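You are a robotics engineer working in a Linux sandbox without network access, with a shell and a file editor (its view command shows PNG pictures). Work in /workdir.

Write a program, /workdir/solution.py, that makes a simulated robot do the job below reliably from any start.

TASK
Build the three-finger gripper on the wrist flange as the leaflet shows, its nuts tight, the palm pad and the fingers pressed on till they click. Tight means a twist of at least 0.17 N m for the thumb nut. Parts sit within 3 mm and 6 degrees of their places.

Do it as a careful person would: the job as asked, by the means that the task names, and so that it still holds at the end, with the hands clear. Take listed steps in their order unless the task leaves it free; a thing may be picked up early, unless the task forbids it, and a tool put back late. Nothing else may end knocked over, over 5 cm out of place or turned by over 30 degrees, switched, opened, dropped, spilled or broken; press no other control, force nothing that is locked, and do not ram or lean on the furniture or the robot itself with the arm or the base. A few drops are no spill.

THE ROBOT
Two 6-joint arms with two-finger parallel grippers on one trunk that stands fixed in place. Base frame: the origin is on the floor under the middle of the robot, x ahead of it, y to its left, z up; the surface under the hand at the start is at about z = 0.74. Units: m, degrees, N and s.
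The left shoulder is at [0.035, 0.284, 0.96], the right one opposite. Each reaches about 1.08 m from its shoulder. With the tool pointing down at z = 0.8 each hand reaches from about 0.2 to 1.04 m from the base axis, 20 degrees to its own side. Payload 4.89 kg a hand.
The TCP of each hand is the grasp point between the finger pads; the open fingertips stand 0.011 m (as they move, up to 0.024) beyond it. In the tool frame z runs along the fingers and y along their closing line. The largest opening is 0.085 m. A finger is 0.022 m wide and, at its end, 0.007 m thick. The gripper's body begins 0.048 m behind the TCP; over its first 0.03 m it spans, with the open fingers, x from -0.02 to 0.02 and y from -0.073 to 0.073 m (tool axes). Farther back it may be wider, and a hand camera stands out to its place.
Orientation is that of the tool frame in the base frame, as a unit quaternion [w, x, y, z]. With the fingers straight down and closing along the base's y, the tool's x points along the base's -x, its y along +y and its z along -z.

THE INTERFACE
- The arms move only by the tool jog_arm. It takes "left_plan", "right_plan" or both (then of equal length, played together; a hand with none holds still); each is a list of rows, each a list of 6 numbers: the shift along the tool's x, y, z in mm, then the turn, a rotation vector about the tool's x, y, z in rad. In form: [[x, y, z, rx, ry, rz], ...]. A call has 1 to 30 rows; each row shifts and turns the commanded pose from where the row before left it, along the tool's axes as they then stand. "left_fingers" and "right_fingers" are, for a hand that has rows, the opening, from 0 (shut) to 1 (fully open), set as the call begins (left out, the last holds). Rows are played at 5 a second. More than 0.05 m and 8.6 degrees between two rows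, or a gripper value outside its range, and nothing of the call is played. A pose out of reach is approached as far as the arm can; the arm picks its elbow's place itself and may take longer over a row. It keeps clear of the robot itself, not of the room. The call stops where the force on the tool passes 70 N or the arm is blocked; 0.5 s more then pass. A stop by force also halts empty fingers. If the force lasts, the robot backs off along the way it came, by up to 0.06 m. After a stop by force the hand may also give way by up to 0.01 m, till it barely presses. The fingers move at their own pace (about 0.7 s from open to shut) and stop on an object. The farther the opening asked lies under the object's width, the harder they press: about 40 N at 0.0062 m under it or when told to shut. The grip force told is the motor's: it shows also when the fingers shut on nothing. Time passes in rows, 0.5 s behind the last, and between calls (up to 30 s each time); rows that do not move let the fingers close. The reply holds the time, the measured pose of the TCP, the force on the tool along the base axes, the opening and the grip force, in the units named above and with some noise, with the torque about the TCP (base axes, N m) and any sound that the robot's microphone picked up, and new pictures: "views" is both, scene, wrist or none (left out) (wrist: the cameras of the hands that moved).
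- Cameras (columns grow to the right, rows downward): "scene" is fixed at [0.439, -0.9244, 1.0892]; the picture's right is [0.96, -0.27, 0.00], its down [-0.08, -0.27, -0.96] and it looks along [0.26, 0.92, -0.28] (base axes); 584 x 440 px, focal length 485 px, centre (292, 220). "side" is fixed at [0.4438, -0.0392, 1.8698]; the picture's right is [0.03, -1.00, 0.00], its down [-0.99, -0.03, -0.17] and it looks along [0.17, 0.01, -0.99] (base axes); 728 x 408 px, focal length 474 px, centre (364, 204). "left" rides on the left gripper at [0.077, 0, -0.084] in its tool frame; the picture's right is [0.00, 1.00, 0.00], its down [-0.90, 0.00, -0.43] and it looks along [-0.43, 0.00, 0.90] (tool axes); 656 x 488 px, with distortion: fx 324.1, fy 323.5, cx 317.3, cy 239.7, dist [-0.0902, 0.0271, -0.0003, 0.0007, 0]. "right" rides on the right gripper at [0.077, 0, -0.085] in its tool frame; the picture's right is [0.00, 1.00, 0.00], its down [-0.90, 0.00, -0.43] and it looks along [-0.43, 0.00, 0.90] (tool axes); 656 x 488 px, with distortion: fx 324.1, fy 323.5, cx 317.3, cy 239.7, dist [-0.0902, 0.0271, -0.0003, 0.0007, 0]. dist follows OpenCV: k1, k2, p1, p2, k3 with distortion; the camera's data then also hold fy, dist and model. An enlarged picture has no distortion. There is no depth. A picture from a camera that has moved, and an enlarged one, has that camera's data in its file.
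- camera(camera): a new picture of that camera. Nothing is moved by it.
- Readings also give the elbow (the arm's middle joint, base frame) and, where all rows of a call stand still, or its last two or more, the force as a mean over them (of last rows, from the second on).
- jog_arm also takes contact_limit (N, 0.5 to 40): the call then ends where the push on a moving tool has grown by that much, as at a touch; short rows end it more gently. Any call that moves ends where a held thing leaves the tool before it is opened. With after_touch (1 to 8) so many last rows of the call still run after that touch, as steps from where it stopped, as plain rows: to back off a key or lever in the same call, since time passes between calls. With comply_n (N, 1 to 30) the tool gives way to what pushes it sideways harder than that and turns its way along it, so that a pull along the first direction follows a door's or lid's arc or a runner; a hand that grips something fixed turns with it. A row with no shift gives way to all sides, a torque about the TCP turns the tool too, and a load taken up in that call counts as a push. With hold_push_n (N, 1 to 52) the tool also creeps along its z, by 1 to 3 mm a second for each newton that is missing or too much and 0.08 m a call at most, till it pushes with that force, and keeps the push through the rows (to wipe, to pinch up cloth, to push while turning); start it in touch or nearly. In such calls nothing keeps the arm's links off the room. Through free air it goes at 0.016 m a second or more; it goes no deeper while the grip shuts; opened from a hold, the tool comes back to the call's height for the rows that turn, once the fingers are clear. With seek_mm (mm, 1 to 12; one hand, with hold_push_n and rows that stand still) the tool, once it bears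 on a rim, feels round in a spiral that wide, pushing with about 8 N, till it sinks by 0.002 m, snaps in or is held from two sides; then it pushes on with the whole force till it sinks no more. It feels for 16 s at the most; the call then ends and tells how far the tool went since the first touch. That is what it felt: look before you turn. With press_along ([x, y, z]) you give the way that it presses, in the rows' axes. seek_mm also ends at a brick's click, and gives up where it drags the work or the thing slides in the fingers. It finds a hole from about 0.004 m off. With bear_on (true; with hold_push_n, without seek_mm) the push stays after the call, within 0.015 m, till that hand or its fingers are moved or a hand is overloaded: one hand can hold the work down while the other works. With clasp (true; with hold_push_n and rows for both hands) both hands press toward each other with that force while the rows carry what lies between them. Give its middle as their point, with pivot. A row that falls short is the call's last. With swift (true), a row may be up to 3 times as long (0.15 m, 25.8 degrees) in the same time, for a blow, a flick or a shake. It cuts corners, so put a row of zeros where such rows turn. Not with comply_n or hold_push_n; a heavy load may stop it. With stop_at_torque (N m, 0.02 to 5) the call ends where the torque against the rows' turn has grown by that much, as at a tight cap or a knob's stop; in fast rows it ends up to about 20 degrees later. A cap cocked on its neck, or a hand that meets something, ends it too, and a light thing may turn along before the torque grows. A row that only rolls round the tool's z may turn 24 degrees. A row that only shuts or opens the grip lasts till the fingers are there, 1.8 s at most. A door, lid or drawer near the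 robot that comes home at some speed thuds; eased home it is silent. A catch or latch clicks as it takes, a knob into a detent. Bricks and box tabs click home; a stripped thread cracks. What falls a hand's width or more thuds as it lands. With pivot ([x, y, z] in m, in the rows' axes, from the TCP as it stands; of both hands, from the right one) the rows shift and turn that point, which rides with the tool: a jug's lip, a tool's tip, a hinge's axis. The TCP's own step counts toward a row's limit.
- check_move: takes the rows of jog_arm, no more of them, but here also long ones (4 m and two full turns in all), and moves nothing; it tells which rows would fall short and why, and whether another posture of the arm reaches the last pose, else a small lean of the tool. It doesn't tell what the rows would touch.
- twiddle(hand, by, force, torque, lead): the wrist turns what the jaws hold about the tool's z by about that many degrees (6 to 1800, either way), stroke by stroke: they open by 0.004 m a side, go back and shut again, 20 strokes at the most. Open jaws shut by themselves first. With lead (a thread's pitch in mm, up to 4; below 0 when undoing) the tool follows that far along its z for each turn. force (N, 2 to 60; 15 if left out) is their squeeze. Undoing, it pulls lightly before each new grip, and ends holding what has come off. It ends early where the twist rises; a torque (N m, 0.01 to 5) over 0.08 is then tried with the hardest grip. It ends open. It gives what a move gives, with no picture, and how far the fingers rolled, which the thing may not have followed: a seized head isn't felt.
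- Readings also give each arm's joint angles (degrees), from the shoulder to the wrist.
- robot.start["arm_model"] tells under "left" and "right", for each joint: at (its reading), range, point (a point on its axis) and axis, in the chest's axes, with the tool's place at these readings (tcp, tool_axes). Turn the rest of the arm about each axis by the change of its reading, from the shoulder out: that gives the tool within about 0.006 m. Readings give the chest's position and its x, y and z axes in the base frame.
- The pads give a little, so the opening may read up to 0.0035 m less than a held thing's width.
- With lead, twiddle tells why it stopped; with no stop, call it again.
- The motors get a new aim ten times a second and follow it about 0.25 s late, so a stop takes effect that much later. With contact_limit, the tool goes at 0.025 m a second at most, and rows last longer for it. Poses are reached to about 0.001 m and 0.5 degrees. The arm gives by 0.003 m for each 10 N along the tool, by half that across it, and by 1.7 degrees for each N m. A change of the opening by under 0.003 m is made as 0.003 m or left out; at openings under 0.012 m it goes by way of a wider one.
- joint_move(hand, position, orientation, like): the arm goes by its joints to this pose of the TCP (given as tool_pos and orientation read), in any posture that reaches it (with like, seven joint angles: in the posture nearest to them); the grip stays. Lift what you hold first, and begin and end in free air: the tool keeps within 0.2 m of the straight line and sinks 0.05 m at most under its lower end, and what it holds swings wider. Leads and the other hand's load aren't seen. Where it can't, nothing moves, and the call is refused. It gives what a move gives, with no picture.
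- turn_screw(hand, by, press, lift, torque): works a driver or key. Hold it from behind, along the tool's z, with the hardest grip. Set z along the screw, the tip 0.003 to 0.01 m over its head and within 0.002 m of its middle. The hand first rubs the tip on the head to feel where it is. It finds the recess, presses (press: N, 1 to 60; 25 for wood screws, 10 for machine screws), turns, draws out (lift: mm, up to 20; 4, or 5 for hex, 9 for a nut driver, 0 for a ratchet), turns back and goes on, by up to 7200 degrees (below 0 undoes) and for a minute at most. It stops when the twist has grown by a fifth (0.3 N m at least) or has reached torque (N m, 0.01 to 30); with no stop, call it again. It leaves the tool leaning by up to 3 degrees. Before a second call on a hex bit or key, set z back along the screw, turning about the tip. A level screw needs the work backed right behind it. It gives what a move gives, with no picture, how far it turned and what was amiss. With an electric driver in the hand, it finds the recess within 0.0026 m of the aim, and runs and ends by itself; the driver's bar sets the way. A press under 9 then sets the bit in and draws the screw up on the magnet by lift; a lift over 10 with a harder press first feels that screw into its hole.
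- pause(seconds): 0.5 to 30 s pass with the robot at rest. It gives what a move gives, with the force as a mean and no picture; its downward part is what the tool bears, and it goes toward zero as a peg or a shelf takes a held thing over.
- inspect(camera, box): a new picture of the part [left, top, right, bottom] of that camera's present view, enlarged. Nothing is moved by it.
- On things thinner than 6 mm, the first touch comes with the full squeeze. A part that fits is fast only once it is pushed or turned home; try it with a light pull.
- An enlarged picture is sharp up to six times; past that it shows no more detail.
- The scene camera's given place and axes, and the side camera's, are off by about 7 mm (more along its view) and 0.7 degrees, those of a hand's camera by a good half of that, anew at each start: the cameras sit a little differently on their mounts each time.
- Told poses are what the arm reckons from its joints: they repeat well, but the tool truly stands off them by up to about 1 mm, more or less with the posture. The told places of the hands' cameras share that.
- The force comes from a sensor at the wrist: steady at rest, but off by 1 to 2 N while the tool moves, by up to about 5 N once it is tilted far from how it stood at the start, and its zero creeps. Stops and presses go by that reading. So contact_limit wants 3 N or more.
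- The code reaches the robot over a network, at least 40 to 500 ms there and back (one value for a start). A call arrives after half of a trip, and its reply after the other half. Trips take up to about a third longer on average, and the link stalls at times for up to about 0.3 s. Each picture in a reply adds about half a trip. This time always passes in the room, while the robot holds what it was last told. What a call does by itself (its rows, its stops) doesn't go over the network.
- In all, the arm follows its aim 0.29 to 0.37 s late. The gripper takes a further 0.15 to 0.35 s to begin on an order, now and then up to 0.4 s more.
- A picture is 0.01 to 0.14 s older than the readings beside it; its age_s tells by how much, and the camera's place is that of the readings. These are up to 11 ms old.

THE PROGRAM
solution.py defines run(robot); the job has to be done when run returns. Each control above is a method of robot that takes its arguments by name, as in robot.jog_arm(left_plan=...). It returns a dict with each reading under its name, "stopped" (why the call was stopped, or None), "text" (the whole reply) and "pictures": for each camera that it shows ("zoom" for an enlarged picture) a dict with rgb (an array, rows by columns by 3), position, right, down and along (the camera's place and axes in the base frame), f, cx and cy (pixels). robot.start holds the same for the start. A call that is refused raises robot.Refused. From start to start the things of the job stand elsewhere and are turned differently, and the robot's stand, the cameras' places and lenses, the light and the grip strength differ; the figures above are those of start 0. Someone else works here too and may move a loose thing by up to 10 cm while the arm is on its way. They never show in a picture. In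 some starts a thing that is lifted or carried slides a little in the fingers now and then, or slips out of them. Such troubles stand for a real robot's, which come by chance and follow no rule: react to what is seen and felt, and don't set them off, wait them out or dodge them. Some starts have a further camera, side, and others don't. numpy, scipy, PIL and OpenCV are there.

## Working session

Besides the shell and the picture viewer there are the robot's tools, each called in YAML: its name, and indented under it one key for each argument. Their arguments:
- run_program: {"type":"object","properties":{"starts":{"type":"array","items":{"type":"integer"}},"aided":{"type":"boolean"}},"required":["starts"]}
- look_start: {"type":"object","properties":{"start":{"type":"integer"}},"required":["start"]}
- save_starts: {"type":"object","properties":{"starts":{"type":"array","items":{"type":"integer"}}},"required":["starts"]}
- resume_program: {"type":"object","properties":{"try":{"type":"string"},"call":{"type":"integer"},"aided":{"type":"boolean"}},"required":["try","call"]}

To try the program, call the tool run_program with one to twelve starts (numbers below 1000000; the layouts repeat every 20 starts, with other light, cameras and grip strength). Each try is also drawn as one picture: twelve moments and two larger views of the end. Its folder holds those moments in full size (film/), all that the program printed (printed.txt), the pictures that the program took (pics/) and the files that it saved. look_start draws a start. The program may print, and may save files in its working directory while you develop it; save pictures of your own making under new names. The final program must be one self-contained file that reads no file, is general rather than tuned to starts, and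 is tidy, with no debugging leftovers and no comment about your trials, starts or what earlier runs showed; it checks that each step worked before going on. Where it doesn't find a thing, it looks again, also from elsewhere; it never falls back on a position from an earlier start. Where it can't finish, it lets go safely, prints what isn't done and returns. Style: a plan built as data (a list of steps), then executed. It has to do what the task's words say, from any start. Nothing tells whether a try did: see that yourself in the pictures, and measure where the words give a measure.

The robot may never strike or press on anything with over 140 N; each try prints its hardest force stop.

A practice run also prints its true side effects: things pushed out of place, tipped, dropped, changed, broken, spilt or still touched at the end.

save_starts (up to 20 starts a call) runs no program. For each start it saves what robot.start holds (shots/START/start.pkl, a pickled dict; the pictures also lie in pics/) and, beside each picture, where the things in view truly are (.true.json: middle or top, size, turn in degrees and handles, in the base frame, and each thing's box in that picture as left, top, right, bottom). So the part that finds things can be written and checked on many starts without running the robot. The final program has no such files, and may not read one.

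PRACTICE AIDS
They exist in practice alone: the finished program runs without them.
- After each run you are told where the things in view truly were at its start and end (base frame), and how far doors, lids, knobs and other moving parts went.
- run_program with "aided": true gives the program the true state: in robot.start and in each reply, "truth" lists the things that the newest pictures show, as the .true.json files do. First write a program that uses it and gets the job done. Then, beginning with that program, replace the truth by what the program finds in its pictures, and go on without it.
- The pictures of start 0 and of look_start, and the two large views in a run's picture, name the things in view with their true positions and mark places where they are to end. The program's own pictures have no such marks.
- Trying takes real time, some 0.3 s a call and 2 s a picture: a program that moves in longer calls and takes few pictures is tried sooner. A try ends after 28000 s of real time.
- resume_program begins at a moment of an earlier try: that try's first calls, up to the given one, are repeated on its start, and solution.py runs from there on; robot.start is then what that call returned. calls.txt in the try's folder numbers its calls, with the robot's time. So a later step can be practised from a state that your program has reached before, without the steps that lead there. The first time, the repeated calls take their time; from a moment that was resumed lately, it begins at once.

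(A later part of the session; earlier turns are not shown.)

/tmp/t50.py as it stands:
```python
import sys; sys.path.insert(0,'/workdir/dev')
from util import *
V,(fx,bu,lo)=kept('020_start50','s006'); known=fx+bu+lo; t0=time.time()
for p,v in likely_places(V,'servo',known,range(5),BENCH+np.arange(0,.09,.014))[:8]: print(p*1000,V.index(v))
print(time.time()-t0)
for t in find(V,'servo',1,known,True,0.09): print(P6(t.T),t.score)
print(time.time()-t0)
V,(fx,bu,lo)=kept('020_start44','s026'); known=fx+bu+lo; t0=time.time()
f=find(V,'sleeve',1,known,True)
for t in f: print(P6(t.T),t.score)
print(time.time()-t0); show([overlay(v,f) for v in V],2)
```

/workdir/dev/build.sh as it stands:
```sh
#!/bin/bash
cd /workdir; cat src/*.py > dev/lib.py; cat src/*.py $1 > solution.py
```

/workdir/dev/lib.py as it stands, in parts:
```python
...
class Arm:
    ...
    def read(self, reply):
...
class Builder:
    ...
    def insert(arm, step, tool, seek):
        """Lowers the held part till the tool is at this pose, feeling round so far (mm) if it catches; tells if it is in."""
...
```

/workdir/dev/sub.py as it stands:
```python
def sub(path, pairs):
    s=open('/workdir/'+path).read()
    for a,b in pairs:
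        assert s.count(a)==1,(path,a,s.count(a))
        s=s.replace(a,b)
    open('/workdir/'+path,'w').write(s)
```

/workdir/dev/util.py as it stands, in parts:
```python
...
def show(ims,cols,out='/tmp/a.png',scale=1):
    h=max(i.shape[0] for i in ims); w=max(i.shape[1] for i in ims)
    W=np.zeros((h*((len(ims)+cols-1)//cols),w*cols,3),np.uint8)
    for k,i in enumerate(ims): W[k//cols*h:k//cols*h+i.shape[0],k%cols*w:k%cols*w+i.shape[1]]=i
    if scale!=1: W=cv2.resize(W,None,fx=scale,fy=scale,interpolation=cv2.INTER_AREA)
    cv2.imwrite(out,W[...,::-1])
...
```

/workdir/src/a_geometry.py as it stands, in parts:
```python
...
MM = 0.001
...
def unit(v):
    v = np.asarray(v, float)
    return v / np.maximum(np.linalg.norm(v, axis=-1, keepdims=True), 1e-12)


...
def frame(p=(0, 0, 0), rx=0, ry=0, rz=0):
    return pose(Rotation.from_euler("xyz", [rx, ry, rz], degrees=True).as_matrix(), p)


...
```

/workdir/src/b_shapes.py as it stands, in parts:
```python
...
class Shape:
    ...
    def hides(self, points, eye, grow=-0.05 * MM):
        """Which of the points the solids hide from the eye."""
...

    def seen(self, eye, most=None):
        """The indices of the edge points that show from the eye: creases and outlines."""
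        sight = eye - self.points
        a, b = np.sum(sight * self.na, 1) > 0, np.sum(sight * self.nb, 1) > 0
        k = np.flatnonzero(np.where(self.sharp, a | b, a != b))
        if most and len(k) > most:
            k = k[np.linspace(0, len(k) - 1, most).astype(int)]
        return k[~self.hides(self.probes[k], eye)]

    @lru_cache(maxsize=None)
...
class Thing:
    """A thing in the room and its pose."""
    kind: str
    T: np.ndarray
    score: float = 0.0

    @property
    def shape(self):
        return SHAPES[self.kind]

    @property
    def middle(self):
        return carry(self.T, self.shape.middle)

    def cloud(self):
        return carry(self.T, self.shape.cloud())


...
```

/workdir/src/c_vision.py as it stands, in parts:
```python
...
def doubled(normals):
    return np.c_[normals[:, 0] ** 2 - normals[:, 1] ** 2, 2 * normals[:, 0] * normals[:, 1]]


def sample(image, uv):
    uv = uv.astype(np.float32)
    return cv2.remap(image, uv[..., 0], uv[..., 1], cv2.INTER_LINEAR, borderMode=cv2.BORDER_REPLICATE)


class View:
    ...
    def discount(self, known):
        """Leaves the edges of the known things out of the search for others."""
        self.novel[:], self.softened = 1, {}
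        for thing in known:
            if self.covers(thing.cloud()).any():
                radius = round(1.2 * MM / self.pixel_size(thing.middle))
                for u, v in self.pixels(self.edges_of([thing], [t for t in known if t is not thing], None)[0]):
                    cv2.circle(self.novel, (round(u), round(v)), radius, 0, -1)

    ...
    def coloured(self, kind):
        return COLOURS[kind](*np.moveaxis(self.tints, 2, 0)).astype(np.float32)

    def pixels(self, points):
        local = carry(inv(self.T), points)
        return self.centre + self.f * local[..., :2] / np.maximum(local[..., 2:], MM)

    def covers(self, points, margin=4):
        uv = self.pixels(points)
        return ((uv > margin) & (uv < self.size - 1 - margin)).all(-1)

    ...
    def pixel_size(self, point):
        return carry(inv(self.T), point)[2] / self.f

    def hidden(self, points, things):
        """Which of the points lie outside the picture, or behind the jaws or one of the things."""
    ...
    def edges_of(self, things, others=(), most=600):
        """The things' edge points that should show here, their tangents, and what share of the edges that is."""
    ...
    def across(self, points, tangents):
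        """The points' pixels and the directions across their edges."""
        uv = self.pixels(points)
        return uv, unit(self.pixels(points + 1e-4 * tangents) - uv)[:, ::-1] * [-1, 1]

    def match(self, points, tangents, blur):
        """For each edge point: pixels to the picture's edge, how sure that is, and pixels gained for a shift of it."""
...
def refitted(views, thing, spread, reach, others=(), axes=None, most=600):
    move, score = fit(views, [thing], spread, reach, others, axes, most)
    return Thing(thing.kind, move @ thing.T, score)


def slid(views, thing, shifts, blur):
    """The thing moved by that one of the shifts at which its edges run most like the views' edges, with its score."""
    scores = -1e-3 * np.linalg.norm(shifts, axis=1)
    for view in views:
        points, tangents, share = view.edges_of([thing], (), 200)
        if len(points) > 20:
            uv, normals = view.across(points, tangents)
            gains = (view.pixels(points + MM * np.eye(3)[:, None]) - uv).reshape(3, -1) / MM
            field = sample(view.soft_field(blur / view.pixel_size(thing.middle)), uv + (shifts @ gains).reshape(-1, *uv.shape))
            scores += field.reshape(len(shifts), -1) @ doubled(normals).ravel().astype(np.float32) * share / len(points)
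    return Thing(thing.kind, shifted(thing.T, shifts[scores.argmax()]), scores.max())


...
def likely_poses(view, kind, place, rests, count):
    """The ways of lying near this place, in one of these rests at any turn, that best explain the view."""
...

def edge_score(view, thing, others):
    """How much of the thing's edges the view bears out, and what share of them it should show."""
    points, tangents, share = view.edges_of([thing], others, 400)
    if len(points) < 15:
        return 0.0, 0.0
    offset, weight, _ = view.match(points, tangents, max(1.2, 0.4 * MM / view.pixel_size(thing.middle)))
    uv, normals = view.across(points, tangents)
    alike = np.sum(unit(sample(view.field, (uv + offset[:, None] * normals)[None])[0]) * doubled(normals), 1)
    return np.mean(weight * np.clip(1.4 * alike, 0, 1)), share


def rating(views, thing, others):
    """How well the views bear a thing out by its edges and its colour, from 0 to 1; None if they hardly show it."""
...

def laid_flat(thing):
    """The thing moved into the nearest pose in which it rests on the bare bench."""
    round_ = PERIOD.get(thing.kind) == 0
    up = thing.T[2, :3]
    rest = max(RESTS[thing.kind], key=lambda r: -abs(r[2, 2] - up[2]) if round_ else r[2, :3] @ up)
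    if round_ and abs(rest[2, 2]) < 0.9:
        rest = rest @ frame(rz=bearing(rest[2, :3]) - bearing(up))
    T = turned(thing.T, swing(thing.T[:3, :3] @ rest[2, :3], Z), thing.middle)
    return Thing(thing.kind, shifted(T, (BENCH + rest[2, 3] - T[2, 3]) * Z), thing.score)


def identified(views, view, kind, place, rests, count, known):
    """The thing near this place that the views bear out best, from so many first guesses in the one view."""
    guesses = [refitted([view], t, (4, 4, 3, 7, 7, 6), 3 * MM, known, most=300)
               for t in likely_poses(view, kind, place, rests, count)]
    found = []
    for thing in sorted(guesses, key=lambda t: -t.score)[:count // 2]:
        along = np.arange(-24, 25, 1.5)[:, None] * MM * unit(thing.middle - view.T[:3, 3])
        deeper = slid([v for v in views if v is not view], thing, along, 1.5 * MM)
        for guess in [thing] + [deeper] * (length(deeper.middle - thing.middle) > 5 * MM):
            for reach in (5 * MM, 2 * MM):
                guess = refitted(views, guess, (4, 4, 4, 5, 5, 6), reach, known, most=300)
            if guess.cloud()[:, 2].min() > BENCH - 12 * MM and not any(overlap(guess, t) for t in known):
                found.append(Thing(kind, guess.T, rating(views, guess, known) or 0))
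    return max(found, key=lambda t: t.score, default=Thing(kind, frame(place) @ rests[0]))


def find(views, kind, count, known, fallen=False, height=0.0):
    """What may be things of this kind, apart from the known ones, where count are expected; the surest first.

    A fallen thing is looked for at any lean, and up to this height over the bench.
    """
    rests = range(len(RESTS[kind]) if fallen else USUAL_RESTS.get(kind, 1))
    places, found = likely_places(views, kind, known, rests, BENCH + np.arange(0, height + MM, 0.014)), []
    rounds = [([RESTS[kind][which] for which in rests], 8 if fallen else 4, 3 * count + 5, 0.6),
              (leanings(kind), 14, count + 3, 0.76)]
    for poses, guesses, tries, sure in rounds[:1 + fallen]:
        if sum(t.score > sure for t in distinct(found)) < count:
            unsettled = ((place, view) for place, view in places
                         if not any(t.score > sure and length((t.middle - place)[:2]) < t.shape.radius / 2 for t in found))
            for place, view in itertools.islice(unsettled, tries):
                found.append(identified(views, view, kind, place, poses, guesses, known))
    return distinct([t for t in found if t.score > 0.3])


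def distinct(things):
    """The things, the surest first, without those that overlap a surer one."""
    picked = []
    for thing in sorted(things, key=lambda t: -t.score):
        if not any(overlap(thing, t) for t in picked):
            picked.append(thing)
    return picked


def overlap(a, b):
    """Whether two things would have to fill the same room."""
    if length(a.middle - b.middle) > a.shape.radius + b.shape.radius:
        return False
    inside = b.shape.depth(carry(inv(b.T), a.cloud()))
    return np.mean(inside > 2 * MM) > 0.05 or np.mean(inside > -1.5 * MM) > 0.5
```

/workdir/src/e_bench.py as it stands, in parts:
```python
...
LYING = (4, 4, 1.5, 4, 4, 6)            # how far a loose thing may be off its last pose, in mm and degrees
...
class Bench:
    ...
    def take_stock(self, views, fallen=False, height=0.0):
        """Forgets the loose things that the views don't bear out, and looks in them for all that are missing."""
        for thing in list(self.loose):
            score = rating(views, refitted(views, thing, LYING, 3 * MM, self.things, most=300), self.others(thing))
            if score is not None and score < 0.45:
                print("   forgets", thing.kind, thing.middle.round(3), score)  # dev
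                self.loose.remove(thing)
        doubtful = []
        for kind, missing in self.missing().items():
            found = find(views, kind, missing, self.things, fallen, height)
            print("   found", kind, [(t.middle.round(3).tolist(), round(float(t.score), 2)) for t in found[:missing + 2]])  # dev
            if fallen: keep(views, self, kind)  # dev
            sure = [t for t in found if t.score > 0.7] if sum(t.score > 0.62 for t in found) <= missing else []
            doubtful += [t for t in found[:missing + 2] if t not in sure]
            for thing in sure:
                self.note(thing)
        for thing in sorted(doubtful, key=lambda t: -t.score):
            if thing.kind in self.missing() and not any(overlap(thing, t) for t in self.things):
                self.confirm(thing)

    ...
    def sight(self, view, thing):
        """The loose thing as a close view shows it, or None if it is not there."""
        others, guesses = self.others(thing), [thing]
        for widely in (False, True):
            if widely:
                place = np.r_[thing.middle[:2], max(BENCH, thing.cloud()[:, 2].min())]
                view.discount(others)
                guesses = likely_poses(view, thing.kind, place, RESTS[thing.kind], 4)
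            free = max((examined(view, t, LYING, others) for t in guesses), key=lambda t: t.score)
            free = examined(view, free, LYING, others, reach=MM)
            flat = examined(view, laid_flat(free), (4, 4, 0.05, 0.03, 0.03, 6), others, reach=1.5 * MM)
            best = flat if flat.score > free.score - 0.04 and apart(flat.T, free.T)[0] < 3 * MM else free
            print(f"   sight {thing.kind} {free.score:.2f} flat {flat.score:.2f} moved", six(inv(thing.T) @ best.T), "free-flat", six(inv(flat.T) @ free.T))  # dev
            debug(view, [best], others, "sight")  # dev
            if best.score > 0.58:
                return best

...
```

```bash
cd /workdir; python3 - <<'E'
import sys; sys.path.insert(0,'dev')
from sub import sub
sub('src/b_shapes.py',[
('''    def seen(self, eye, most=None):
        """The indices of the edge points that show from the eye: creases and outlines."""
        sight = eye - self.points
        a, b = np.sum(sight * self.na, 1) > 0, np.sum(sight * self.nb, 1) > 0
        k = np.flatnonzero(np.where(self.sharp, a | b, a != b))
        if most and len(k) > most:
            k = k[np.linspace(0, len(k) - 1, most).astype(int)]
        return k[~self.hides(self.probes[k], eye)]
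''','''    def seen(self, eye, about=math.inf):
        """The indices of the edge points that show from the eye, creases and outlines, thinned to about so many."""
        sight = eye - self.points
        a, b = np.sum(sight * self.na, 1) > 0, np.sum(sight * self.nb, 1) > 0
        k = np.flatnonzero(np.where(self.sharp, a | b, a != b))
        k = k[np.arange(0, len(k), max(1, 0.8 * self.sharp.sum() / about)).astype(int)]
        return k[~self.hides(self.probes[k], eye)]
'''),
('''    score: float = 0.0

    @property
    def shape''','''    score: float = 0.0      # how well pictures bear it out, from 0 to 1
    shown: int = 0          # on how many edge points that rests

    @property
    def merit(self):
        """What decides between rival poses: one that explains more edges is the better."""
        return (self.score - 0.4) * math.sqrt(self.shown)

    @property
    def shape'''),
])
s=open('src/c_vision.py').read()
a=s.index('def edge_score('); b=s.index('def laid_flat(')
s=s[:a]+'''def judged(view, thing, others):
    """The thing with the share of its edges that the view bears out as its score; and the share that should show."""
    points, tangents, share = view.edges_of([thing], others, 400)
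    if len(points) < 15:
        return Thing(thing.kind, thing.T), 0.0
    offset, weight, _ = view.match(points, tangents, max(1.2, 0.4 * MM / view.pixel_size(thing.middle)))
    uv, normals = view.across(points, tangents)
    alike = np.sum(unit(sample(view.field, (uv + offset[:, None] * normals)[None])[0]) * doubled(normals), 1)
    return Thing(thing.kind, thing.T, np.mean(weight * np.clip(1.4 * alike, 0, 1)), len(points)), share


def rated(views, thing, others):
    """The thing with a score for its edges and its colour in those of the views that show enough of it."""
    found, cloud, others = [], thing.cloud(), [t for t in others if t is not thing]
    for view in views:
        if view.covers(cloud).any():
            seen, share = judged(view, thing, others)
            shown = cloud[~view.hidden(cloud, others)]
            if share > 0.3 and len(shown):
                found.append((seen.score, sample(view.coloured(thing.kind), view.pixels(shown)[None]).mean(), seen.shown))
    if not found:
        return Thing(thing.kind, thing.T)
    counts = np.array(found)[:, 2]
    edges, colour, _ = np.average(found, 0, counts)
    return Thing(thing.kind, thing.T, edges * min(1, 0.4 + 1.2 * colour), counts.sum())


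def examined(view, thing, spread, others, axes=None, reach=3 * MM, most=600):
    """The thing as it fits one view best, with its score."""
    return judged(view, refitted([view], thing, spread, reach, others, axes, most), [t for t in others if t is not thing])[0]


'''+s[b:]
open('src/c_vision.py','w').write(s)
sub('src/c_vision.py',[
('[t for t in known if t is not thing], None)[0])','[t for t in known if t is not thing], math.inf)[0])'),
('''        points, tangents, share = view.edges_of([thing], (), 200)
''','''        points, tangents, _ = view.edges_of([thing], (), 200)
'''),
('.astype(np.float32) * share / len(points)','.astype(np.float32) / len(points) ** 0.6'),
('''    guesses = [refitted([view], t, (4, 4, 3, 7, 7, 6), 3 * MM, known, most=300)
               for t in likely_poses(view, kind, place, rests, count)]''','''    guesses = [examined(view, t, (4, 4, 3, 7, 7, 6), known, most=300) for t in likely_poses(view, kind, place, rests, count)]'''),
('sorted(guesses, key=lambda t: -t.score)[:count // 2]','sorted(guesses, key=lambda t: -t.merit)[:count // 2]'),
('''                found.append(Thing(kind, guess.T, rating(views, guess, known) or 0))
    return max(found, key=lambda t: t.score, default=Thing(kind, frame(place) @ rests[0]))''','''                found.append(rated(views, guess, known))
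    return max((t for t in found if t.shown), key=lambda t: t.merit, default=Thing(kind, frame(place) @ rests[0]))'''),
('''    """The things, the surest first, without those that overlap a surer one."""
    picked = []
    for thing in sorted(things, key=lambda t: -t.score):
        if not any(overlap(thing, t) for t in picked):
            picked.append(thing)
    return picked''','''    """The things, the surest first, without those that overlap a better one."""
    picked = []
    for thing in sorted((t for t in things if t.score > 0.3), key=lambda t: -t.merit):
        if not any(overlap(thing, t) for t in picked):
            picked.append(thing)
    return sorted(picked, key=lambda t: -t.score)'''),
('return distinct([t for t in found if t.score > 0.3])','return distinct(found)'),
])
sub('src/e_bench.py',[
('''            score = rating(views, refitted(views, thing, LYING, 3 * MM, self.things, most=300), self.others(thing))
            if score is not None and score < 0.45:
                print("   forgets", thing.kind, thing.middle.round(3), score)  # dev''','''            seen = rated(views, refitted(views, thing, LYING, 3 * MM, self.things, most=300), self.others(thing))
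            if seen.shown and seen.score < 0.42:
                print("   forgets", thing.kind, thing.middle.round(3), seen.score)  # dev'''),
('''free = max((examined(view, t, LYING, others) for t in guesses), key=lambda t: t.score)''','''free = max((examined(view, t, LYING, others) for t in guesses), key=lambda t: t.merit)'''),
])
E
dev/build.sh dev/harness.py; export NOBUILD=1; grep -n "rating\|edge_score" src/*.py; python3 /tmp/t50.py 2>&1 | tail -12 & timeout 560 python3 dev/det.py 0 1 2 4 5 6 8 10 14 ; wait
```

```text
0 fla 0.84:0,0 rack 0.69 gui .70| cov .82| cam .84| sli .75 .74 .72| ser .77|.44 fin .74 .64!197,1 .63| pad .73|.43 nut .85 .80 .75|.42 sle .80 .75 .73|.42 64s
1 fla 0.78:1,1 rack 0.55 gui .72| cov .78| cam .85| sli .74 .69 .69| ser .81|.50 fin .66 .63 .63!338,6| pad .68|.38 nut .81 .78 .74|.35 sle .83 .72 .72|.50 72s
2 fla 0.81:0,0 rack 0.55 gui .66| cov .69| cam .65| sli .64 .57 .45| ser .70|.39 fin .70 .68!283,0 .63| pad .67|.42 nut .63 .58 .50|.39 sle .85 .61 .57|.41 107s
80.98951005935669
[578.9  67.7 771.3  -1.9  18.4  83. ] 0.7465974862256217
[539.2 260.8 770.4 -18.9  83.6  72.4] 0.34404785910128843
[682.  -91.8 807.5  43.9  32.8 -60.2] 0.30158596855790415
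312.7990097999573
[631.4 276.2 738.2   0.4  -0.   -0.5] 0.7963750073085063
[749.9 385.7 744.9  84.5  -0.9  -0.7] 0.6764908426340042
[723.3 619.5 750.6  90.   -0.4  57.7] 0.6448727065914478
[670.1 555.5 743.8  81.3   0.9  88.9] 0.6312520158810923
[480.8 348.3 737.5   6.6   5.6  13.2] 0.3968673788312634
[ 707.9  403.6  749.2   86.    -2.6 -177.1] 0.32978577902056144
4.170516490936279
4 fla 0.76:0,0 rack 0.59 gui .64| cov .83| cam .83| sli .68 .67 .66| ser .79|.51 fin .77!122,2 .72 .60|.31 pad .69|.34 nut .89!9,13 .85!11,17 .85|.36 sle .75 .74 .74|.49 74s
5 fla 0.83:1,0 rack 0.60 gui .59| cov .80| cam .68| sli .72 .72 .70| ser .80|.44 fin .86 .74!127,0 .62| pad .87|.41 nut .81 .81 .74|.30 sle .69 .65 .53|.51 49s
6 fla 0.82:1,0 rack 0.63 gui .64| cov .85| cam .61!7,4| sli .73 .73 .64| ser .67|.45 fin .80 .68!315,1 .67| pad .73|.46 nut .95!8,11 .85 .85|.70 sle .61!8,5 .60!8,3 .55!8,4|.54 52s
8 fla 0.85:0,0 rack 0.54 gui .61| cov .81| cam .72| sli .73 .64 .61| ser .72|.48 fin .79!394,6 .68 .64| pad .74!7,11|.42 nut .81 .80 .72|.30 sle .64 .61 .61|.46 45s
10 fla 0.74:3,0 rack 0.59 gui .65| cov .74| cam .83| sli .75 .66 .62| ser .77|.48 fin .74!288,7 .72 .67| pad .73|.46 nut .83 .83 .82| sle .89 .85 .75|.57 51s
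```

```bash
cd /workdir; dev/build.sh dev/harness.py
```

```text
(no output)
```

run_program:
  starts: [52,53,54,55,56,57,58,59,45,48,50,39]

```text
start 52: the program ran to its end; ended at 1646 s after 566 calls; force stops 0; side effects: none; picture: runs/022_start52/film.png
truly, at the start (base frame, m): servo motor middle [0.432, -0.166, 0.761], turned 150.0 degrees; spacer sleeve middle [0.457, 0.382, 0.754], turned -59.0 degrees; spacer sleeve middle [0.694, 0.253, 0.754], turned 86.0 degrees; spacer sleeve middle [0.628, 0.351, 0.754], turned 82.0 degrees; guide plate middle [0.711, 0.153, 0.752], turned 97.0 degrees; cam disc middle [0.466, 0.237, 0.749], turned -147.0 degrees; finger slider middle [0.52, 0.088, 0.756], turned -129.0 degrees; finger slider middle [0.438, 0.036, 0.756], turned 108.0 degrees; finger slider middle [0.434, -0.372, 0.756], turned 155.0 degrees; cover plate middle [0.721, -0.212, 0.751], turned -95.0 degrees; thumb nut middle [0.868, -0.306, 0.749], turned -135.0 degrees; thumb nut middle [0.517, -0.381, 0.749], turned 15.0 degrees; thumb nut middle [0.565, -0.097, 0.749], turned -57.0 degrees; palm pad middle [0.723, -0.379, 0.748], turned 170.0 degrees; gripper finger middle [0.805, -0.368, 0.75], turned -88.0 degrees; gripper finger middle [0.778, 0.01, 0.75], turned 151.0 degrees
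truly, at the end (base frame, m): servo motor middle [0.637, -0.01, 0.781], turned -90.0 degrees; spacer sleeve middle [0.649, 0.031, 0.774], turned -17.0 degrees; spacer sleeve middle [0.649, -0.051, 0.774], turned 12.0 degrees; spacer sleeve middle [0.577, -0.01, 0.774], turned 89.0 degrees; guide plate middle [0.625, -0.01, 0.801], turned 30.0 degrees; cam disc middle [0.625, -0.01, 0.803], turned -91.0 degrees; finger slider middle [0.606, -0.043, 0.814], turned 150.0 degrees; finger slider middle [0.606, 0.023, 0.814], turned 29.0 degrees; finger slider middle [0.664, -0.01, 0.814], turned -90.0 degrees; cover plate middle [0.625, -0.01, 0.824], turned -90.0 degrees; thumb nut middle [0.577, -0.01, 0.828], turned -147.0 degrees; thumb nut middle [0.649, -0.052, 0.828], turned 1.0 degrees; thumb nut middle [0.649, 0.032, 0.828], turned -81.0 degrees; palm pad middle [0.625, -0.01, 0.833], turned 171.0 degrees; gripper finger middle [0.605, 0.026, 0.86], turned 29.0 degrees; gripper finger middle [0.605, -0.046, 0.86], turned 150.0 degrees
sleeve: it slipped out of the jaws
sleeve: it slipped out of the jaws
finger: it slipped out of the jaws
The gripper is built.
real 2032 s cpu 225

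start 53: the program did not end by itself; ended at 114 s after 55 calls; force stops 0; side effects: none; picture: runs/022_start53/film.png
truly, at the start (base frame, m): servo motor middle [0.842, 0.054, 0.761], turned -13.0 degrees; spacer sleeve middle [0.637, 0.019, 0.754], turned -2.0 degrees; spacer sleeve middle [0.639, 0.258, 0.754], turned 91.0 degrees; spacer sleeve middle [0.626, 0.137, 0.754], turned -151.0 degrees; guide plate middle [0.627, 0.389, 0.752], turned 107.0 degrees; cam disc middle [0.721, 0.183, 0.749], turned -163.0 degrees; finger slider middle [0.822, -0.033, 0.756], turned 50.0 degrees; finger slider middle [0.558, -0.069, 0.756], turned -102.0 degrees; finger slider middle [0.672, -0.038, 0.761], turned 38.0 degrees; cover plate middle [0.808, -0.165, 0.751], turned -92.0 degrees; thumb nut middle [0.919, -0.211, 0.749], turned 90.0 degrees; thumb nut middle [0.875, -0.271, 0.749], turned 60.0 degrees; thumb nut middle [0.608, -0.051, 0.749], turned -33.0 degrees; palm pad middle [0.552, -0.341, 0.748], turned 66.0 degrees; gripper finger middle [0.68, -0.354, 0.75], turned -9.0 degrees; gripper finger middle [0.793, -0.334, 0.75], turned 137.0 degrees
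truly, at the end (base frame, m): servo motor middle [0.842, 0.054, 0.761], turned -13.0 degrees; spacer sleeve middle [0.637, 0.019, 0.754], turned -2.0 degrees; spacer sleeve middle [0.639, 0.258, 0.754], turned 91.0 degrees; spacer sleeve middle [0.626, 0.137, 0.754], turned -151.0 degrees; guide plate middle [0.627, 0.389, 0.752], turned 107.0 degrees; cam disc middle [0.721, 0.183, 0.749], turned -163.0 degrees; finger slider middle [0.822, -0.033, 0.756], turned 50.0 degrees; finger slider middle [0.558, -0.069, 0.756], turned -102.0 degrees; finger slider middle [0.672, -0.038, 0.761], turned 38.0 degrees; cover plate middle [0.808, -0.165, 0.751], turned -92.0 degrees; thumb nut middle [0.919, -0.211, 0.749], turned 90.0 degrees; thumb nut middle [0.875, -0.271, 0.749], turned 60.0 degrees; thumb nut middle [0.608, -0.051, 0.749], turned -33.0 degrees; palm pad middle [0.552, -0.341, 0.748], turned 66.0 degrees; gripper finger middle [0.68, -0.354, 0.75], turned -9.0 degrees; gripper finger middle [0.793, -0.334, 0.75], turned 137.0 degrees

start 54: the program did not end by itself; ended at 91 s after 53 calls; force stops 0; side effects: none; picture: runs/022_start54/film.png
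truly, at the start (base frame, m): servo motor middle [0.606, 0.111, 0.761], turned -100.0 degrees; spacer sleeve middle [0.671, 0.174, 0.754], turned -24.0 degrees; spacer sleeve middle [0.732, 0.089, 0.754], turned 121.0 degrees; spacer sleeve middle [0.732, 0.297, 0.754], turned -38.0 degrees; guide plate middle [0.856, 0.135, 0.752], turned -8.0 degrees; cam disc middle [0.922, 0.301, 0.749], turned 69.0 degrees; finger slider middle [0.681, -0.447, 0.756], turned -167.0 degrees; finger slider middle [0.587, 0.046, 0.756], turned -167.0 degrees; finger slider middle [0.867, -0.106, 0.76], turned 75.0 degrees; cover plate middle [0.839, -0.205, 0.751], turned -96.0 degrees; thumb nut middle [0.58, -0.066, 0.749], turned -56.0 degrees; thumb nut middle [1.046, -0.377, 0.749], turned -152.0 degrees; thumb nut middle [0.838, 0.026, 0.749], turned 153.0 degrees; palm pad middle [1.034, -0.284, 0.748], turned -164.0 degrees; gripper finger middle [0.594, -0.366, 0.75], turned 107.0 degrees; gripper finger middle [0.68, -0.104, 0.755], turned 155.0 degrees
truly, at the end (base frame, m): servo motor middle [0.606, 0.111, 0.761], turned -100.0 degrees; spacer sleeve middle [0.671, 0.174, 0.754], turned -24.0 degrees; spacer sleeve middle [0.732, 0.089, 0.754], turned 121.0 degrees; spacer sleeve middle [0.732, 0.297, 0.754], turned -38.0 degrees; guide plate middle [0.856, 0.135, 0.752], turned -8.0 degrees; cam disc middle [0.922, 0.301, 0.749], turned 69.0 degrees; finger slider middle [0.681, -0.447, 0.756], turned -167.0 degrees; finger slider middle [0.587, 0.046, 0.756], turned -167.0 degrees; finger slider middle [0.867, -0.106, 0.76], turned 75.0 degrees; cover plate middle [0.839, -0.205, 0.751], turned -96.0 degrees; thumb nut middle [0.58, -0.066, 0.749], turned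 -56.0 degrees; thumb nut middle [1.046, -0.377, 0.749], turned -152.0 degrees; thumb nut middle [0.838, 0.026, 0.749], turned 153.0 degrees; palm pad middle [1.034, -0.284, 0.748], turned -164.0 degrees; gripper finger middle [0.594, -0.366, 0.75], turned 107.0 degrees; gripper finger middle [0.68, -0.104, 0.755], turned 155.0 degrees

start 55: the program ran to its end; ended at 1381 s after 478 calls; force stops 0; side effects: none; picture: runs/022_start55/film.png
truly, at the start (base frame, m): servo motor middle [0.51, 0.259, 0.761], turned 89.0 degrees; spacer sleeve middle [0.551, 0.013, 0.754], turned -66.0 degrees; spacer sleeve middle [0.484, 0.191, 0.754], turned 26.0 degrees; spacer sleeve middle [0.807, 0.281, 0.754], turned -96.0 degrees; guide plate middle [0.643, 0.277, 0.752], turned 162.0 degrees; cam disc middle [0.574, 0.131, 0.749], turned -141.0 degrees; finger slider middle [0.791, 0.1, 0.756], turned -42.0 degrees; finger slider middle [0.911, -0.365, 0.756], turned -85.0 degrees; finger slider middle [0.644, -0.38, 0.756], turned 52.0 degrees; cover plate middle [0.747, -0.193, 0.751], turned -96.0 degrees; thumb nut middle [0.732, -0.347, 0.749], turned 146.0 degrees; thumb nut middle [0.47, -0.419, 0.749], turned 52.0 degrees; thumb nut middle [0.613, -0.121, 0.749], turned -135.0 degrees; palm pad middle [0.48, -0.29, 0.748], turned -115.0 degrees; gripper finger middle [0.531, -0.084, 0.75], turned -119.0 degrees; gripper finger middle [0.828, 0.015, 0.75], turned -97.0 degrees
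truly, at the end (base frame, m): servo motor middle [0.688, -0.01, 0.781], turned -90.0 degrees; spacer sleeve middle [0.627, -0.01, 0.774], turned -69.0 degrees; spacer sleeve middle [0.699, -0.052, 0.774], turned -30.0 degrees; spacer sleeve middle [0.699, 0.032, 0.774], turned -177.0 degrees; guide plate middle [0.675, -0.01, 0.801], turned 150.0 degrees; cam disc middle [0.676, -0.01, 0.803], turned -90.0 degrees; finger slider middle [0.714, -0.01, 0.814], turned -90.0 degrees; finger slider middle [0.657, -0.042, 0.814], turned 150.0 degrees; finger slider middle [0.657, 0.024, 0.814], turned 30.0 degrees; cover plate middle [0.675, -0.009, 0.824], turned -90.0 degrees; thumb nut middle [0.627, -0.01, 0.828], turned 130.0 degrees; thumb nut middle [0.699, -0.052, 0.828], turned 31.0 degrees; thumb nut middle [0.699, 0.032, 0.828], turned -162.0 degrees; palm pad middle [0.675, -0.009, 0.833], turned -128.0 degrees; gripper finger middle [0.717, -0.01, 0.86], turned -90.0 degrees; gripper finger middle [0.655, -0.045, 0.86], turned 150.0 degrees
nut: there is no way to take it
The gripper is built.
real 1742 s cpu 129

start 56: the program did not end by itself; ended at 111 s after 55 calls; force stops 0; side effects: none; picture: runs/022_start56/film.png
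truly, at the start (base frame, m): servo motor middle [0.706, 0.218, 0.761], turned 39.0 degrees; spacer sleeve middle [0.654, 0.101, 0.754], turned 173.0 degrees; spacer sleeve middle [0.613, 0.275, 0.754], turned 67.0 degrees; spacer sleeve middle [0.609, 0.371, 0.754], turned 4.0 degrees; guide plate middle [0.821, 0.219, 0.752], turned -15.0 degrees; cam disc middle [0.948, 0.405, 0.749], turned -41.0 degrees; finger slider middle [0.592, -0.035, 0.756], turned 90.0 degrees; finger slider middle [0.583, -0.12, 0.756], turned 142.0 degrees; finger slider middle [0.661, -0.337, 0.756], turned 23.0 degrees; cover plate middle [0.898, -0.152, 0.751], turned -104.0 degrees; thumb nut middle [0.998, -0.34, 0.749], turned 128.0 degrees; thumb nut middle [0.723, -0.341, 0.749], turned -6.0 degrees; thumb nut middle [0.854, -0.258, 0.749], turned 171.0 degrees; palm pad middle [0.872, -0.346, 0.748], turned 40.0 degrees; gripper finger middle [0.901, -0.013, 0.75], turned -78.0 degrees; gripper finger middle [0.701, 0.012, 0.758], turned 86.0 degrees
truly, at the end (base frame, m): servo motor middle [0.706, 0.218, 0.761], turned 39.0 degrees; spacer sleeve middle [0.654, 0.101, 0.754], turned 173.0 degrees; spacer sleeve middle [0.613, 0.275, 0.754], turned 67.0 degrees; spacer sleeve middle [0.609, 0.371, 0.754], turned 4.0 degrees; guide plate middle [0.821, 0.219, 0.752], turned -15.0 degrees; cam disc middle [0.948, 0.405, 0.749], turned -41.0 degrees; finger slider middle [0.592, -0.035, 0.756], turned 90.0 degrees; finger slider middle [0.583, -0.12, 0.756], turned 142.0 degrees; finger slider middle [0.661, -0.337, 0.756], turned 23.0 degrees; cover plate middle [0.898, -0.152, 0.751], turned -104.0 degrees; thumb nut middle [0.998, -0.34, 0.749], turned 128.0 degrees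; thumb nut middle [0.723, -0.341, 0.749], turned -6.0 degrees; thumb nut middle [0.854, -0.258, 0.749], turned 171.0 degrees; palm pad middle [0.872, -0.346, 0.748], turned 40.0 degrees; gripper finger middle [0.901, -0.013, 0.75], turned -78.0 degrees; gripper finger middle [0.701, 0.012, 0.758], turned 86.0 degrees

start 57: the program ran to its end; ended at 1773 s after 568 calls; force stops 0; side effects: none; picture: runs/022_start57/film.png
truly, at the start (base frame, m): servo motor middle [0.53, -0.01, 0.761], turned 138.0 degrees; spacer sleeve middle [0.552, 0.307, 0.754], turned -128.0 degrees; spacer sleeve middle [0.894, 0.004, 0.754], turned 47.0 degrees; spacer sleeve middle [0.676, 0.246, 0.754], turned 106.0 degrees; guide plate middle [0.803, 0.203, 0.752], turned -89.0 degrees; cam disc middle [0.725, 0.415, 0.749], turned 115.0 degrees; finger slider middle [0.579, -0.348, 0.756], turned 23.0 degrees; finger slider middle [0.625, 0.234, 0.756], turned -32.0 degrees; finger slider middle [0.631, -0.028, 0.758], turned 131.0 degrees; cover plate middle [0.835, -0.14, 0.751], turned -79.0 degrees; thumb nut middle [0.697, 0.161, 0.749], turned -121.0 degrees; thumb nut middle [0.753, -0.286, 0.749], turned -84.0 degrees; thumb nut middle [1.016, -0.355, 0.749], turned 92.0 degrees; palm pad middle [0.682, -0.333, 0.748], turned 133.0 degrees; gripper finger middle [0.62, 0.068, 0.753], turned -153.0 degrees; gripper finger middle [0.816, -0.289, 0.75], turned -101.0 degrees
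truly, at the end (base frame, m): servo motor middle [0.737, 0.04, 0.781], turned -89.0 degrees; spacer sleeve middle [0.75, 0.082, 0.774], turned -77.0 degrees; spacer sleeve middle [0.749, -0.001, 0.774], turned 16.0 degrees; spacer sleeve middle [0.677, 0.04, 0.774], turned 100.0 degrees; guide plate middle [0.726, 0.04, 0.801], turned -90.0 degrees; cam disc middle [0.726, 0.04, 0.803], turned 151.0 degrees; finger slider middle [0.764, 0.04, 0.814], turned -91.0 degrees; finger slider middle [0.707, 0.072, 0.814], turned 30.0 degrees; finger slider middle [0.707, 0.007, 0.814], turned 149.0 degrees; cover plate middle [0.725, 0.04, 0.824], turned -90.0 degrees; thumb nut middle [0.749, -0.001, 0.828], turned -141.0 degrees; thumb nut middle [0.677, 0.04, 0.828], turned -94.0 degrees; thumb nut middle [0.749, 0.082, 0.828], turned 41.0 degrees; palm pad middle [0.725, 0.04, 0.833], turned 130.0 degrees; gripper finger middle [0.706, 0.075, 0.86], turned 30.0 degrees; gripper finger middle [0.767, 0.04, 0.86], turned -91.0 degrees
servo: it is no longer where it was
servo: it is no longer where it was
finger: it slipped out of the jaws
The gripper is built.
real 2156 s cpu 287

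start 58: the program ran to its end; ended at 1389 s after 495 calls; force stops 0; side effects: none; picture: runs/022_start58/film.png
truly, at the start (base frame, m): servo motor middle [0.529, 0.036, 0.761], turned 152.0 degrees; spacer sleeve middle [0.776, 0.075, 0.754], turned 161.0 degrees; spacer sleeve middle [0.864, 0.299, 0.754], turned 97.0 degrees; spacer sleeve middle [0.886, 0.349, 0.754], turned 42.0 degrees; guide plate middle [0.609, 0.27, 0.752], turned 72.0 degrees; cam disc middle [0.561, 0.415, 0.749], turned 25.0 degrees; finger slider middle [0.752, 0.02, 0.761], turned 130.0 degrees; finger slider middle [0.565, -0.029, 0.756], turned -19.0 degrees; finger slider middle [0.493, -0.199, 0.756], turned -110.0 degrees; cover plate middle [0.76, -0.106, 0.751], turned 31.0 degrees; thumb nut middle [0.781, -0.284, 0.749], turned -137.0 degrees; thumb nut middle [0.618, -0.062, 0.749], turned -163.0 degrees; thumb nut middle [0.598, -0.323, 0.749], turned -96.0 degrees; palm pad middle [0.721, -0.311, 0.748], turned -72.0 degrees; gripper finger middle [0.511, 0.139, 0.75], turned -133.0 degrees; gripper finger middle [0.502, -0.126, 0.75], turned 110.0 degrees
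truly, at the end (base frame, m): servo motor middle [0.687, 0.04, 0.781], turned -90.0 degrees; spacer sleeve middle [0.627, 0.039, 0.774], turned 155.0 degrees; spacer sleeve middle [0.699, 0.081, 0.774], turned 147.0 degrees; spacer sleeve middle [0.7, -0.001, 0.774], turned -37.0 degrees; guide plate middle [0.675, 0.04, 0.801], turned 30.0 degrees; cam disc middle [0.675, 0.039, 0.803], turned 28.0 degrees; finger slider middle [0.656, 0.006, 0.814], turned 150.0 degrees; finger slider middle [0.657, 0.073, 0.814], turned 30.0 degrees; finger slider middle [0.714, 0.04, 0.814], turned -90.0 degrees; cover plate middle [0.675, 0.04, 0.824], turned 30.0 degrees; thumb nut middle [0.699, -0.002, 0.828], turned -161.0 degrees; thumb nut middle [0.699, 0.082, 0.828], turned 170.0 degrees; thumb nut middle [0.627, 0.04, 0.828], turned -116.0 degrees; palm pad middle [0.675, 0.04, 0.833], turned -68.0 degrees; gripper finger middle [0.655, 0.075, 0.86], turned 30.0 degrees; gripper finger middle [0.717, 0.04, 0.86], turned -90.0 degrees
The gripper is built.
real 1721 s cpu 130

start 59: the program ran to its end; ended at 346 s after 162 calls; force stops 2, the hardest at 70 N; side effects: none; picture: runs/022_start59/film.png
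truly, at the start (base frame, m): servo motor middle [0.729, 0.195, 0.761], turned 14.0 degrees; spacer sleeve middle [0.538, 0.233, 0.754], turned 99.0 degrees; spacer sleeve middle [0.536, 0.096, 0.754], turned 69.0 degrees; spacer sleeve middle [0.463, 0.415, 0.754], turned -137.0 degrees; guide plate middle [0.622, 0.388, 0.752], turned -59.0 degrees; cam disc middle [0.442, 0.322, 0.749], turned 71.0 degrees; finger slider middle [0.787, 0.044, 0.756], turned 136.0 degrees; finger slider middle [0.506, -0.288, 0.756], turned -153.0 degrees; finger slider middle [0.518, 0.012, 0.756], turned -89.0 degrees; cover plate middle [0.701, -0.054, 0.751], turned -174.0 degrees; thumb nut middle [0.766, -0.199, 0.749], turned -40.0 degrees; thumb nut middle [0.644, -0.153, 0.749], turned 166.0 degrees; thumb nut middle [0.774, 0.103, 0.749], turned 2.0 degrees; palm pad middle [0.751, -0.274, 0.748], turned 159.0 degrees; gripper finger middle [0.777, 0.176, 0.75], turned 57.0 degrees; gripper finger middle [0.466, 0.101, 0.75], turned 132.0 degrees
truly, at the end (base frame, m): servo motor middle [0.637, 0.09, 0.781], turned -90.0 degrees; spacer sleeve middle [0.649, 0.048, 0.774], turned 28.0 degrees; spacer sleeve middle [0.577, 0.09, 0.774], turned 76.0 degrees; spacer sleeve middle [0.463, 0.415, 0.754], turned -137.0 degrees; guide plate middle [0.622, 0.388, 0.752], turned -59.0 degrees; cam disc middle [0.442, 0.322, 0.749], turned 71.0 degrees; finger slider middle [0.787, 0.044, 0.756], turned 136.0 degrees; finger slider middle [0.506, -0.288, 0.756], turned -153.0 degrees; finger slider middle [0.518, 0.012, 0.756], turned -89.0 degrees; cover plate middle [0.701, -0.054, 0.751], turned -174.0 degrees; thumb nut middle [0.766, -0.199, 0.749], turned -40.0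 degrees; thumb nut middle [0.644, -0.153, 0.749], turned 166.0 degrees; thumb nut middle [0.774, 0.103, 0.749], turned 2.0 degrees; palm pad middle [0.751, -0.274, 0.748], turned 159.0 degrees; gripper finger middle [0.777, 0.176, 0.75], turned 57.0 degrees; gripper finger middle [0.466, 0.101, 0.75], turned 132.0 degrees
servo: the left arm was stopped
sleeve: the left arm was stopped
sleeve: the left hand has no clear way
sleeve: the left hand has no clear way
sleeve: the left hand has no clear way
sleeve: the left hand has no clear way
sleeve: the left hand has no clear way
sleeve: the left hand has no clear way
sleeve: the left hand has no clear way
sleeve: the left hand has no clear way
sleeve: the left hand has no clear way
Stopped: the sleeve could not be built in. Not built in: sleeve, sleeve, guide, cam, slider, slider, slider, cover, nut, nut, nut, pad, finger, finger, finger.
Could not set down what the hand holds: the left hand has no clear way
Could not park: the left arm was stopped
real 645 s cpu 99

start 45: the program ran to its end; ended at 627 s after 292 calls; force stops 0; side effects: none; picture: runs/022_start45/film.png
truly, at the start (base frame, m): servo motor middle [0.436, -0.076, 0.761], turned 10.0 degrees; spacer sleeve middle [0.652, 0.178, 0.754], turned -179.0 degrees; spacer sleeve middle [0.484, 0.302, 0.754], turned 118.0 degrees; spacer sleeve middle [0.526, 0.264, 0.754], turned 40.0 degrees; guide plate middle [0.526, 0.141, 0.752], turned 134.0 degrees; cam disc middle [0.624, 0.291, 0.749], turned -95.0 degrees; finger slider middle [0.507, 0.007, 0.756], turned 132.0 degrees; finger slider middle [0.429, -0.247, 0.756], turned -94.0 degrees; finger slider middle [0.569, -0.1, 0.76], turned 8.0 degrees; cover plate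 middle [0.723, -0.224, 0.751], turned -89.0 degrees; thumb nut middle [0.775, -0.359, 0.749], turned -50.0 degrees; thumb nut middle [0.735, -0.094, 0.749], turned 54.0 degrees; thumb nut middle [0.705, -0.321, 0.749], turned 153.0 degrees; palm pad middle [0.454, -0.377, 0.748], turned 30.0 degrees; gripper finger middle [0.728, 0.005, 0.754], turned 44.0 degrees; gripper finger middle [0.658, -0.378, 0.75], turned -171.0 degrees
truly, at the end (base frame, m): servo motor middle [0.637, -0.01, 0.781], turned -90.0 degrees; spacer sleeve middle [0.577, -0.01, 0.774], turned -178.0 degrees; spacer sleeve middle [0.689, 0.265, 0.749], turned 156.0 degrees; spacer sleeve middle [0.649, -0.051, 0.774], turned -38.0 degrees; guide plate middle [0.526, 0.141, 0.752], turned 134.0 degrees; cam disc middle [0.624, 0.291, 0.749], turned -95.0 degrees; finger slider middle [0.507, 0.007, 0.756], turned 132.0 degrees; finger slider middle [0.429, -0.247, 0.756], turned -94.0 degrees; finger slider middle [0.744, 0.26, 0.756], turned 0.0 degrees; cover plate middle [0.723, -0.224, 0.751], turned -89.0 degrees; thumb nut middle [0.775, -0.359, 0.749], turned -50.0 degrees; thumb nut middle [0.735, -0.094, 0.749], turned 54.0 degrees; thumb nut middle [0.705, -0.321, 0.749], turned 153.0 degrees; palm pad middle [0.454, -0.377, 0.748], turned 30.0 degrees; gripper finger middle [0.75, 0.144, 0.75], turned -151.0 degrees; gripper finger middle [0.658, -0.378, 0.75], turned -171.0 degrees
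sleeve: it slipped out of the jaws
sleeve: it is no longer where it was
Stopped: a sleeve is nowhere to be seen. Not built in: sleeve, guide, cam, slider, slider, slider, cover, nut, nut, nut, pad, finger, finger, finger.
real 971 s cpu 213

start 48: the program ran to its end; ended at 1604 s after 504 calls; force stops 0; side effects: none; picture: runs/022_start48/film.png
truly, at the start (base frame, m): servo motor middle [0.735, -0.061, 0.761], turned 151.0 degrees; spacer sleeve middle [0.441, 0.226, 0.754], turned 127.0 degrees; spacer sleeve middle [0.554, 0.042, 0.754], turned -104.0 degrees; spacer sleeve middle [0.796, 0.211, 0.754], turned 65.0 degrees; guide plate middle [0.697, 0.09, 0.752], turned 118.0 degrees; cam disc middle [0.76, 0.342, 0.749], turned 104.0 degrees; finger slider middle [0.454, -0.144, 0.756], turned 94.0 degrees; finger slider middle [0.691, -0.363, 0.756], turned -87.0 degrees; finger slider middle [0.446, -0.307, 0.756], turned 114.0 degrees; cover plate middle [0.711, -0.244, 0.751], turned -99.0 degrees; thumb nut middle [0.919, -0.316, 0.749], turned 4.0 degrees; thumb nut middle [0.521, -0.098, 0.749], turned 116.0 degrees; thumb nut middle [0.739, -0.37, 0.749], turned -137.0 degrees; palm pad middle [0.706, -0.425, 0.748], turned 140.0 degrees; gripper finger middle [0.771, -0.128, 0.75], turned -179.0 degrees; gripper finger middle [0.837, -0.338, 0.75], turned 133.0 degrees
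truly, at the end (base frame, m): servo motor middle [0.637, -0.06, 0.781], turned -90.0 degrees; spacer sleeve middle [0.649, -0.102, 0.774], turned 70.0 degrees; spacer sleeve middle [0.577, -0.06, 0.774], turned -96.0 degrees; spacer sleeve middle [0.649, -0.018, 0.774], turned 7.0 degrees; guide plate middle [0.625, -0.06, 0.801], turned 150.0 degrees; cam disc middle [0.626, -0.06, 0.803], turned 29.0 degrees; finger slider middle [0.606, -0.092, 0.814], turned 150.0 degrees; finger slider middle [0.607, -0.026, 0.814], turned 30.0 degrees; finger slider middle [0.664, -0.059, 0.814], turned -91.0 degrees; cover plate middle [0.625, -0.059, 0.824], turned -90.0 degrees; thumb nut middle [0.649, -0.018, 0.828], turned -77.0 degrees; thumb nut middle [0.649, -0.101, 0.828], turned 99.0 degrees; thumb nut middle [0.577, -0.06, 0.828], turned -157.0 degrees; palm pad middle [0.625, -0.059, 0.833], turned -149.0 degrees; gripper finger middle [0.605, -0.024, 0.86], turned 30.0 degrees; gripper finger middle [0.667, -0.059, 0.86], turned -91.0 degrees
The gripper is built.
real 1820 s cpu 133

start 50: the program ran to its end; ended at 1534 s after 546 calls; force stops 0; side effects: none; picture: runs/022_start50/film.png
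truly, at the start (base frame, m): servo motor middle [0.453, -0.003, 0.761], turned 3.0 degrees; spacer sleeve middle [0.372, 0.359, 0.754], turned 152.0 degrees; spacer sleeve middle [0.431, 0.119, 0.754], turned 43.0 degrees; spacer sleeve middle [0.6, 0.426, 0.754], turned -82.0 degrees; guide plate middle [0.599, 0.232, 0.752], turned 167.0 degrees; cam disc middle [0.689, 0.375, 0.749], turned 64.0 degrees; finger slider middle [0.813, -0.158, 0.756], turned -22.0 degrees; finger slider middle [0.388, -0.03, 0.756], turned 107.0 degrees; finger slider middle [0.385, -0.13, 0.756], turned -130.0 degrees; cover plate middle [0.654, -0.082, 0.751], turned -101.0 degrees; thumb nut middle [0.653, -0.29, 0.749], turned -88.0 degrees; thumb nut middle [0.595, -0.217, 0.749], turned -120.0 degrees; thumb nut middle [0.654, -0.204, 0.749], turned -154.0 degrees; palm pad middle [0.727, -0.201, 0.748], turned -13.0 degrees; gripper finger middle [0.456, 0.229, 0.75], turned 42.0 degrees; gripper finger middle [0.411, -0.302, 0.75], turned -107.0 degrees
truly, at the end (base frame, m): servo motor middle [0.587, 0.09, 0.781], turned -90.0 degrees; spacer sleeve middle [0.599, 0.048, 0.774], turned -149.0 degrees; spacer sleeve middle [0.527, 0.09, 0.774], turned 42.0 degrees; spacer sleeve middle [0.6, 0.132, 0.774], turned -44.0 degrees; guide plate middle [0.576, 0.09, 0.801], turned 150.0 degrees; cam disc middle [0.575, 0.09, 0.803], turned 30.0 degrees; finger slider middle [0.556, 0.123, 0.814], turned 30.0 degrees; finger slider middle [0.557, 0.057, 0.814], turned 150.0 degrees; finger slider middle [0.613, 0.091, 0.814], turned -90.0 degrees; cover plate middle [0.575, 0.09, 0.824], turned -90.0 degrees; thumb nut middle [0.527, 0.09, 0.828], turned -109.0 degrees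; thumb nut middle [0.599, 0.132, 0.828], turned -134.0 degrees; thumb nut middle [0.599, 0.048, 0.828], turned -173.0 degrees; palm pad middle [0.575, 0.09, 0.833], turned -11.0 degrees; gripper finger middle [0.555, 0.055, 0.86], turned 150.0 degrees; gripper finger middle [0.555, 0.126, 0.86], turned 30.0 degrees
servo: the hand met something on its way to it
servo: it is no longer where it was
finger: it slipped out of the jaws
The gripper is built.
real 1975 s cpu 278

start 39: the program did not end by itself; ended at 97 s after 55 calls; force stops 0; side effects: none; picture: runs/022_start39/film.png
truly, at the start (base frame, m): servo motor middle [0.729, 0.195, 0.761], turned 14.0 degrees; spacer sleeve middle [0.538, 0.233, 0.754], turned 99.0 degrees; spacer sleeve middle [0.536, 0.096, 0.754], turned 69.0 degrees; spacer sleeve middle [0.463, 0.415, 0.754], turned -137.0 degrees; guide plate middle [0.622, 0.388, 0.752], turned -59.0 degrees; cam disc middle [0.442, 0.322, 0.749], turned 71.0 degrees; finger slider middle [0.787, 0.044, 0.756], turned 136.0 degrees; finger slider middle [0.506, -0.288, 0.756], turned -153.0 degrees; finger slider middle [0.518, 0.012, 0.756], turned -89.0 degrees; cover plate middle [0.701, -0.054, 0.751], turned -174.0 degrees; thumb nut middle [0.766, -0.199, 0.749], turned -40.0 degrees; thumb nut middle [0.644, -0.153, 0.749], turned 166.0 degrees; thumb nut middle [0.774, 0.103, 0.749], turned 2.0 degrees; palm pad middle [0.751, -0.274, 0.748], turned 159.0 degrees; gripper finger middle [0.777, 0.176, 0.75], turned 57.0 degrees; gripper finger middle [0.466, 0.101, 0.75], turned 132.0 degrees
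truly, at the end (base frame, m): servo motor middle [0.729, 0.195, 0.761], turned 14.0 degrees; spacer sleeve middle [0.538, 0.233, 0.754], turned 99.0 degrees; spacer sleeve middle [0.536, 0.096, 0.754], turned 69.0 degrees; spacer sleeve middle [0.463, 0.415, 0.754], turned -137.0 degrees; guide plate middle [0.622, 0.388, 0.752], turned -59.0 degrees; cam disc middle [0.442, 0.322, 0.749], turned 71.0 degrees; finger slider middle [0.787, 0.044, 0.756], turned 136.0 degrees; finger slider middle [0.506, -0.288, 0.756], turned -153.0 degrees; finger slider middle [0.518, 0.012, 0.756], turned -89.0 degrees; cover plate middle [0.701, -0.054, 0.751], turned -174.0 degrees; thumb nut middle [0.766, -0.199, 0.749], turned -40.0 degrees; thumb nut middle [0.644, -0.153, 0.749], turned 166.0 degrees; thumb nut middle [0.774, 0.103, 0.749], turned 2.0 degrees; palm pad middle [0.751, -0.274, 0.748], turned 159.0 degrees; gripper finger middle [0.777, 0.176, 0.75], turned 57.0 degrees; gripper finger middle [0.466, 0.101, 0.75], turned 132.0 degrees
```

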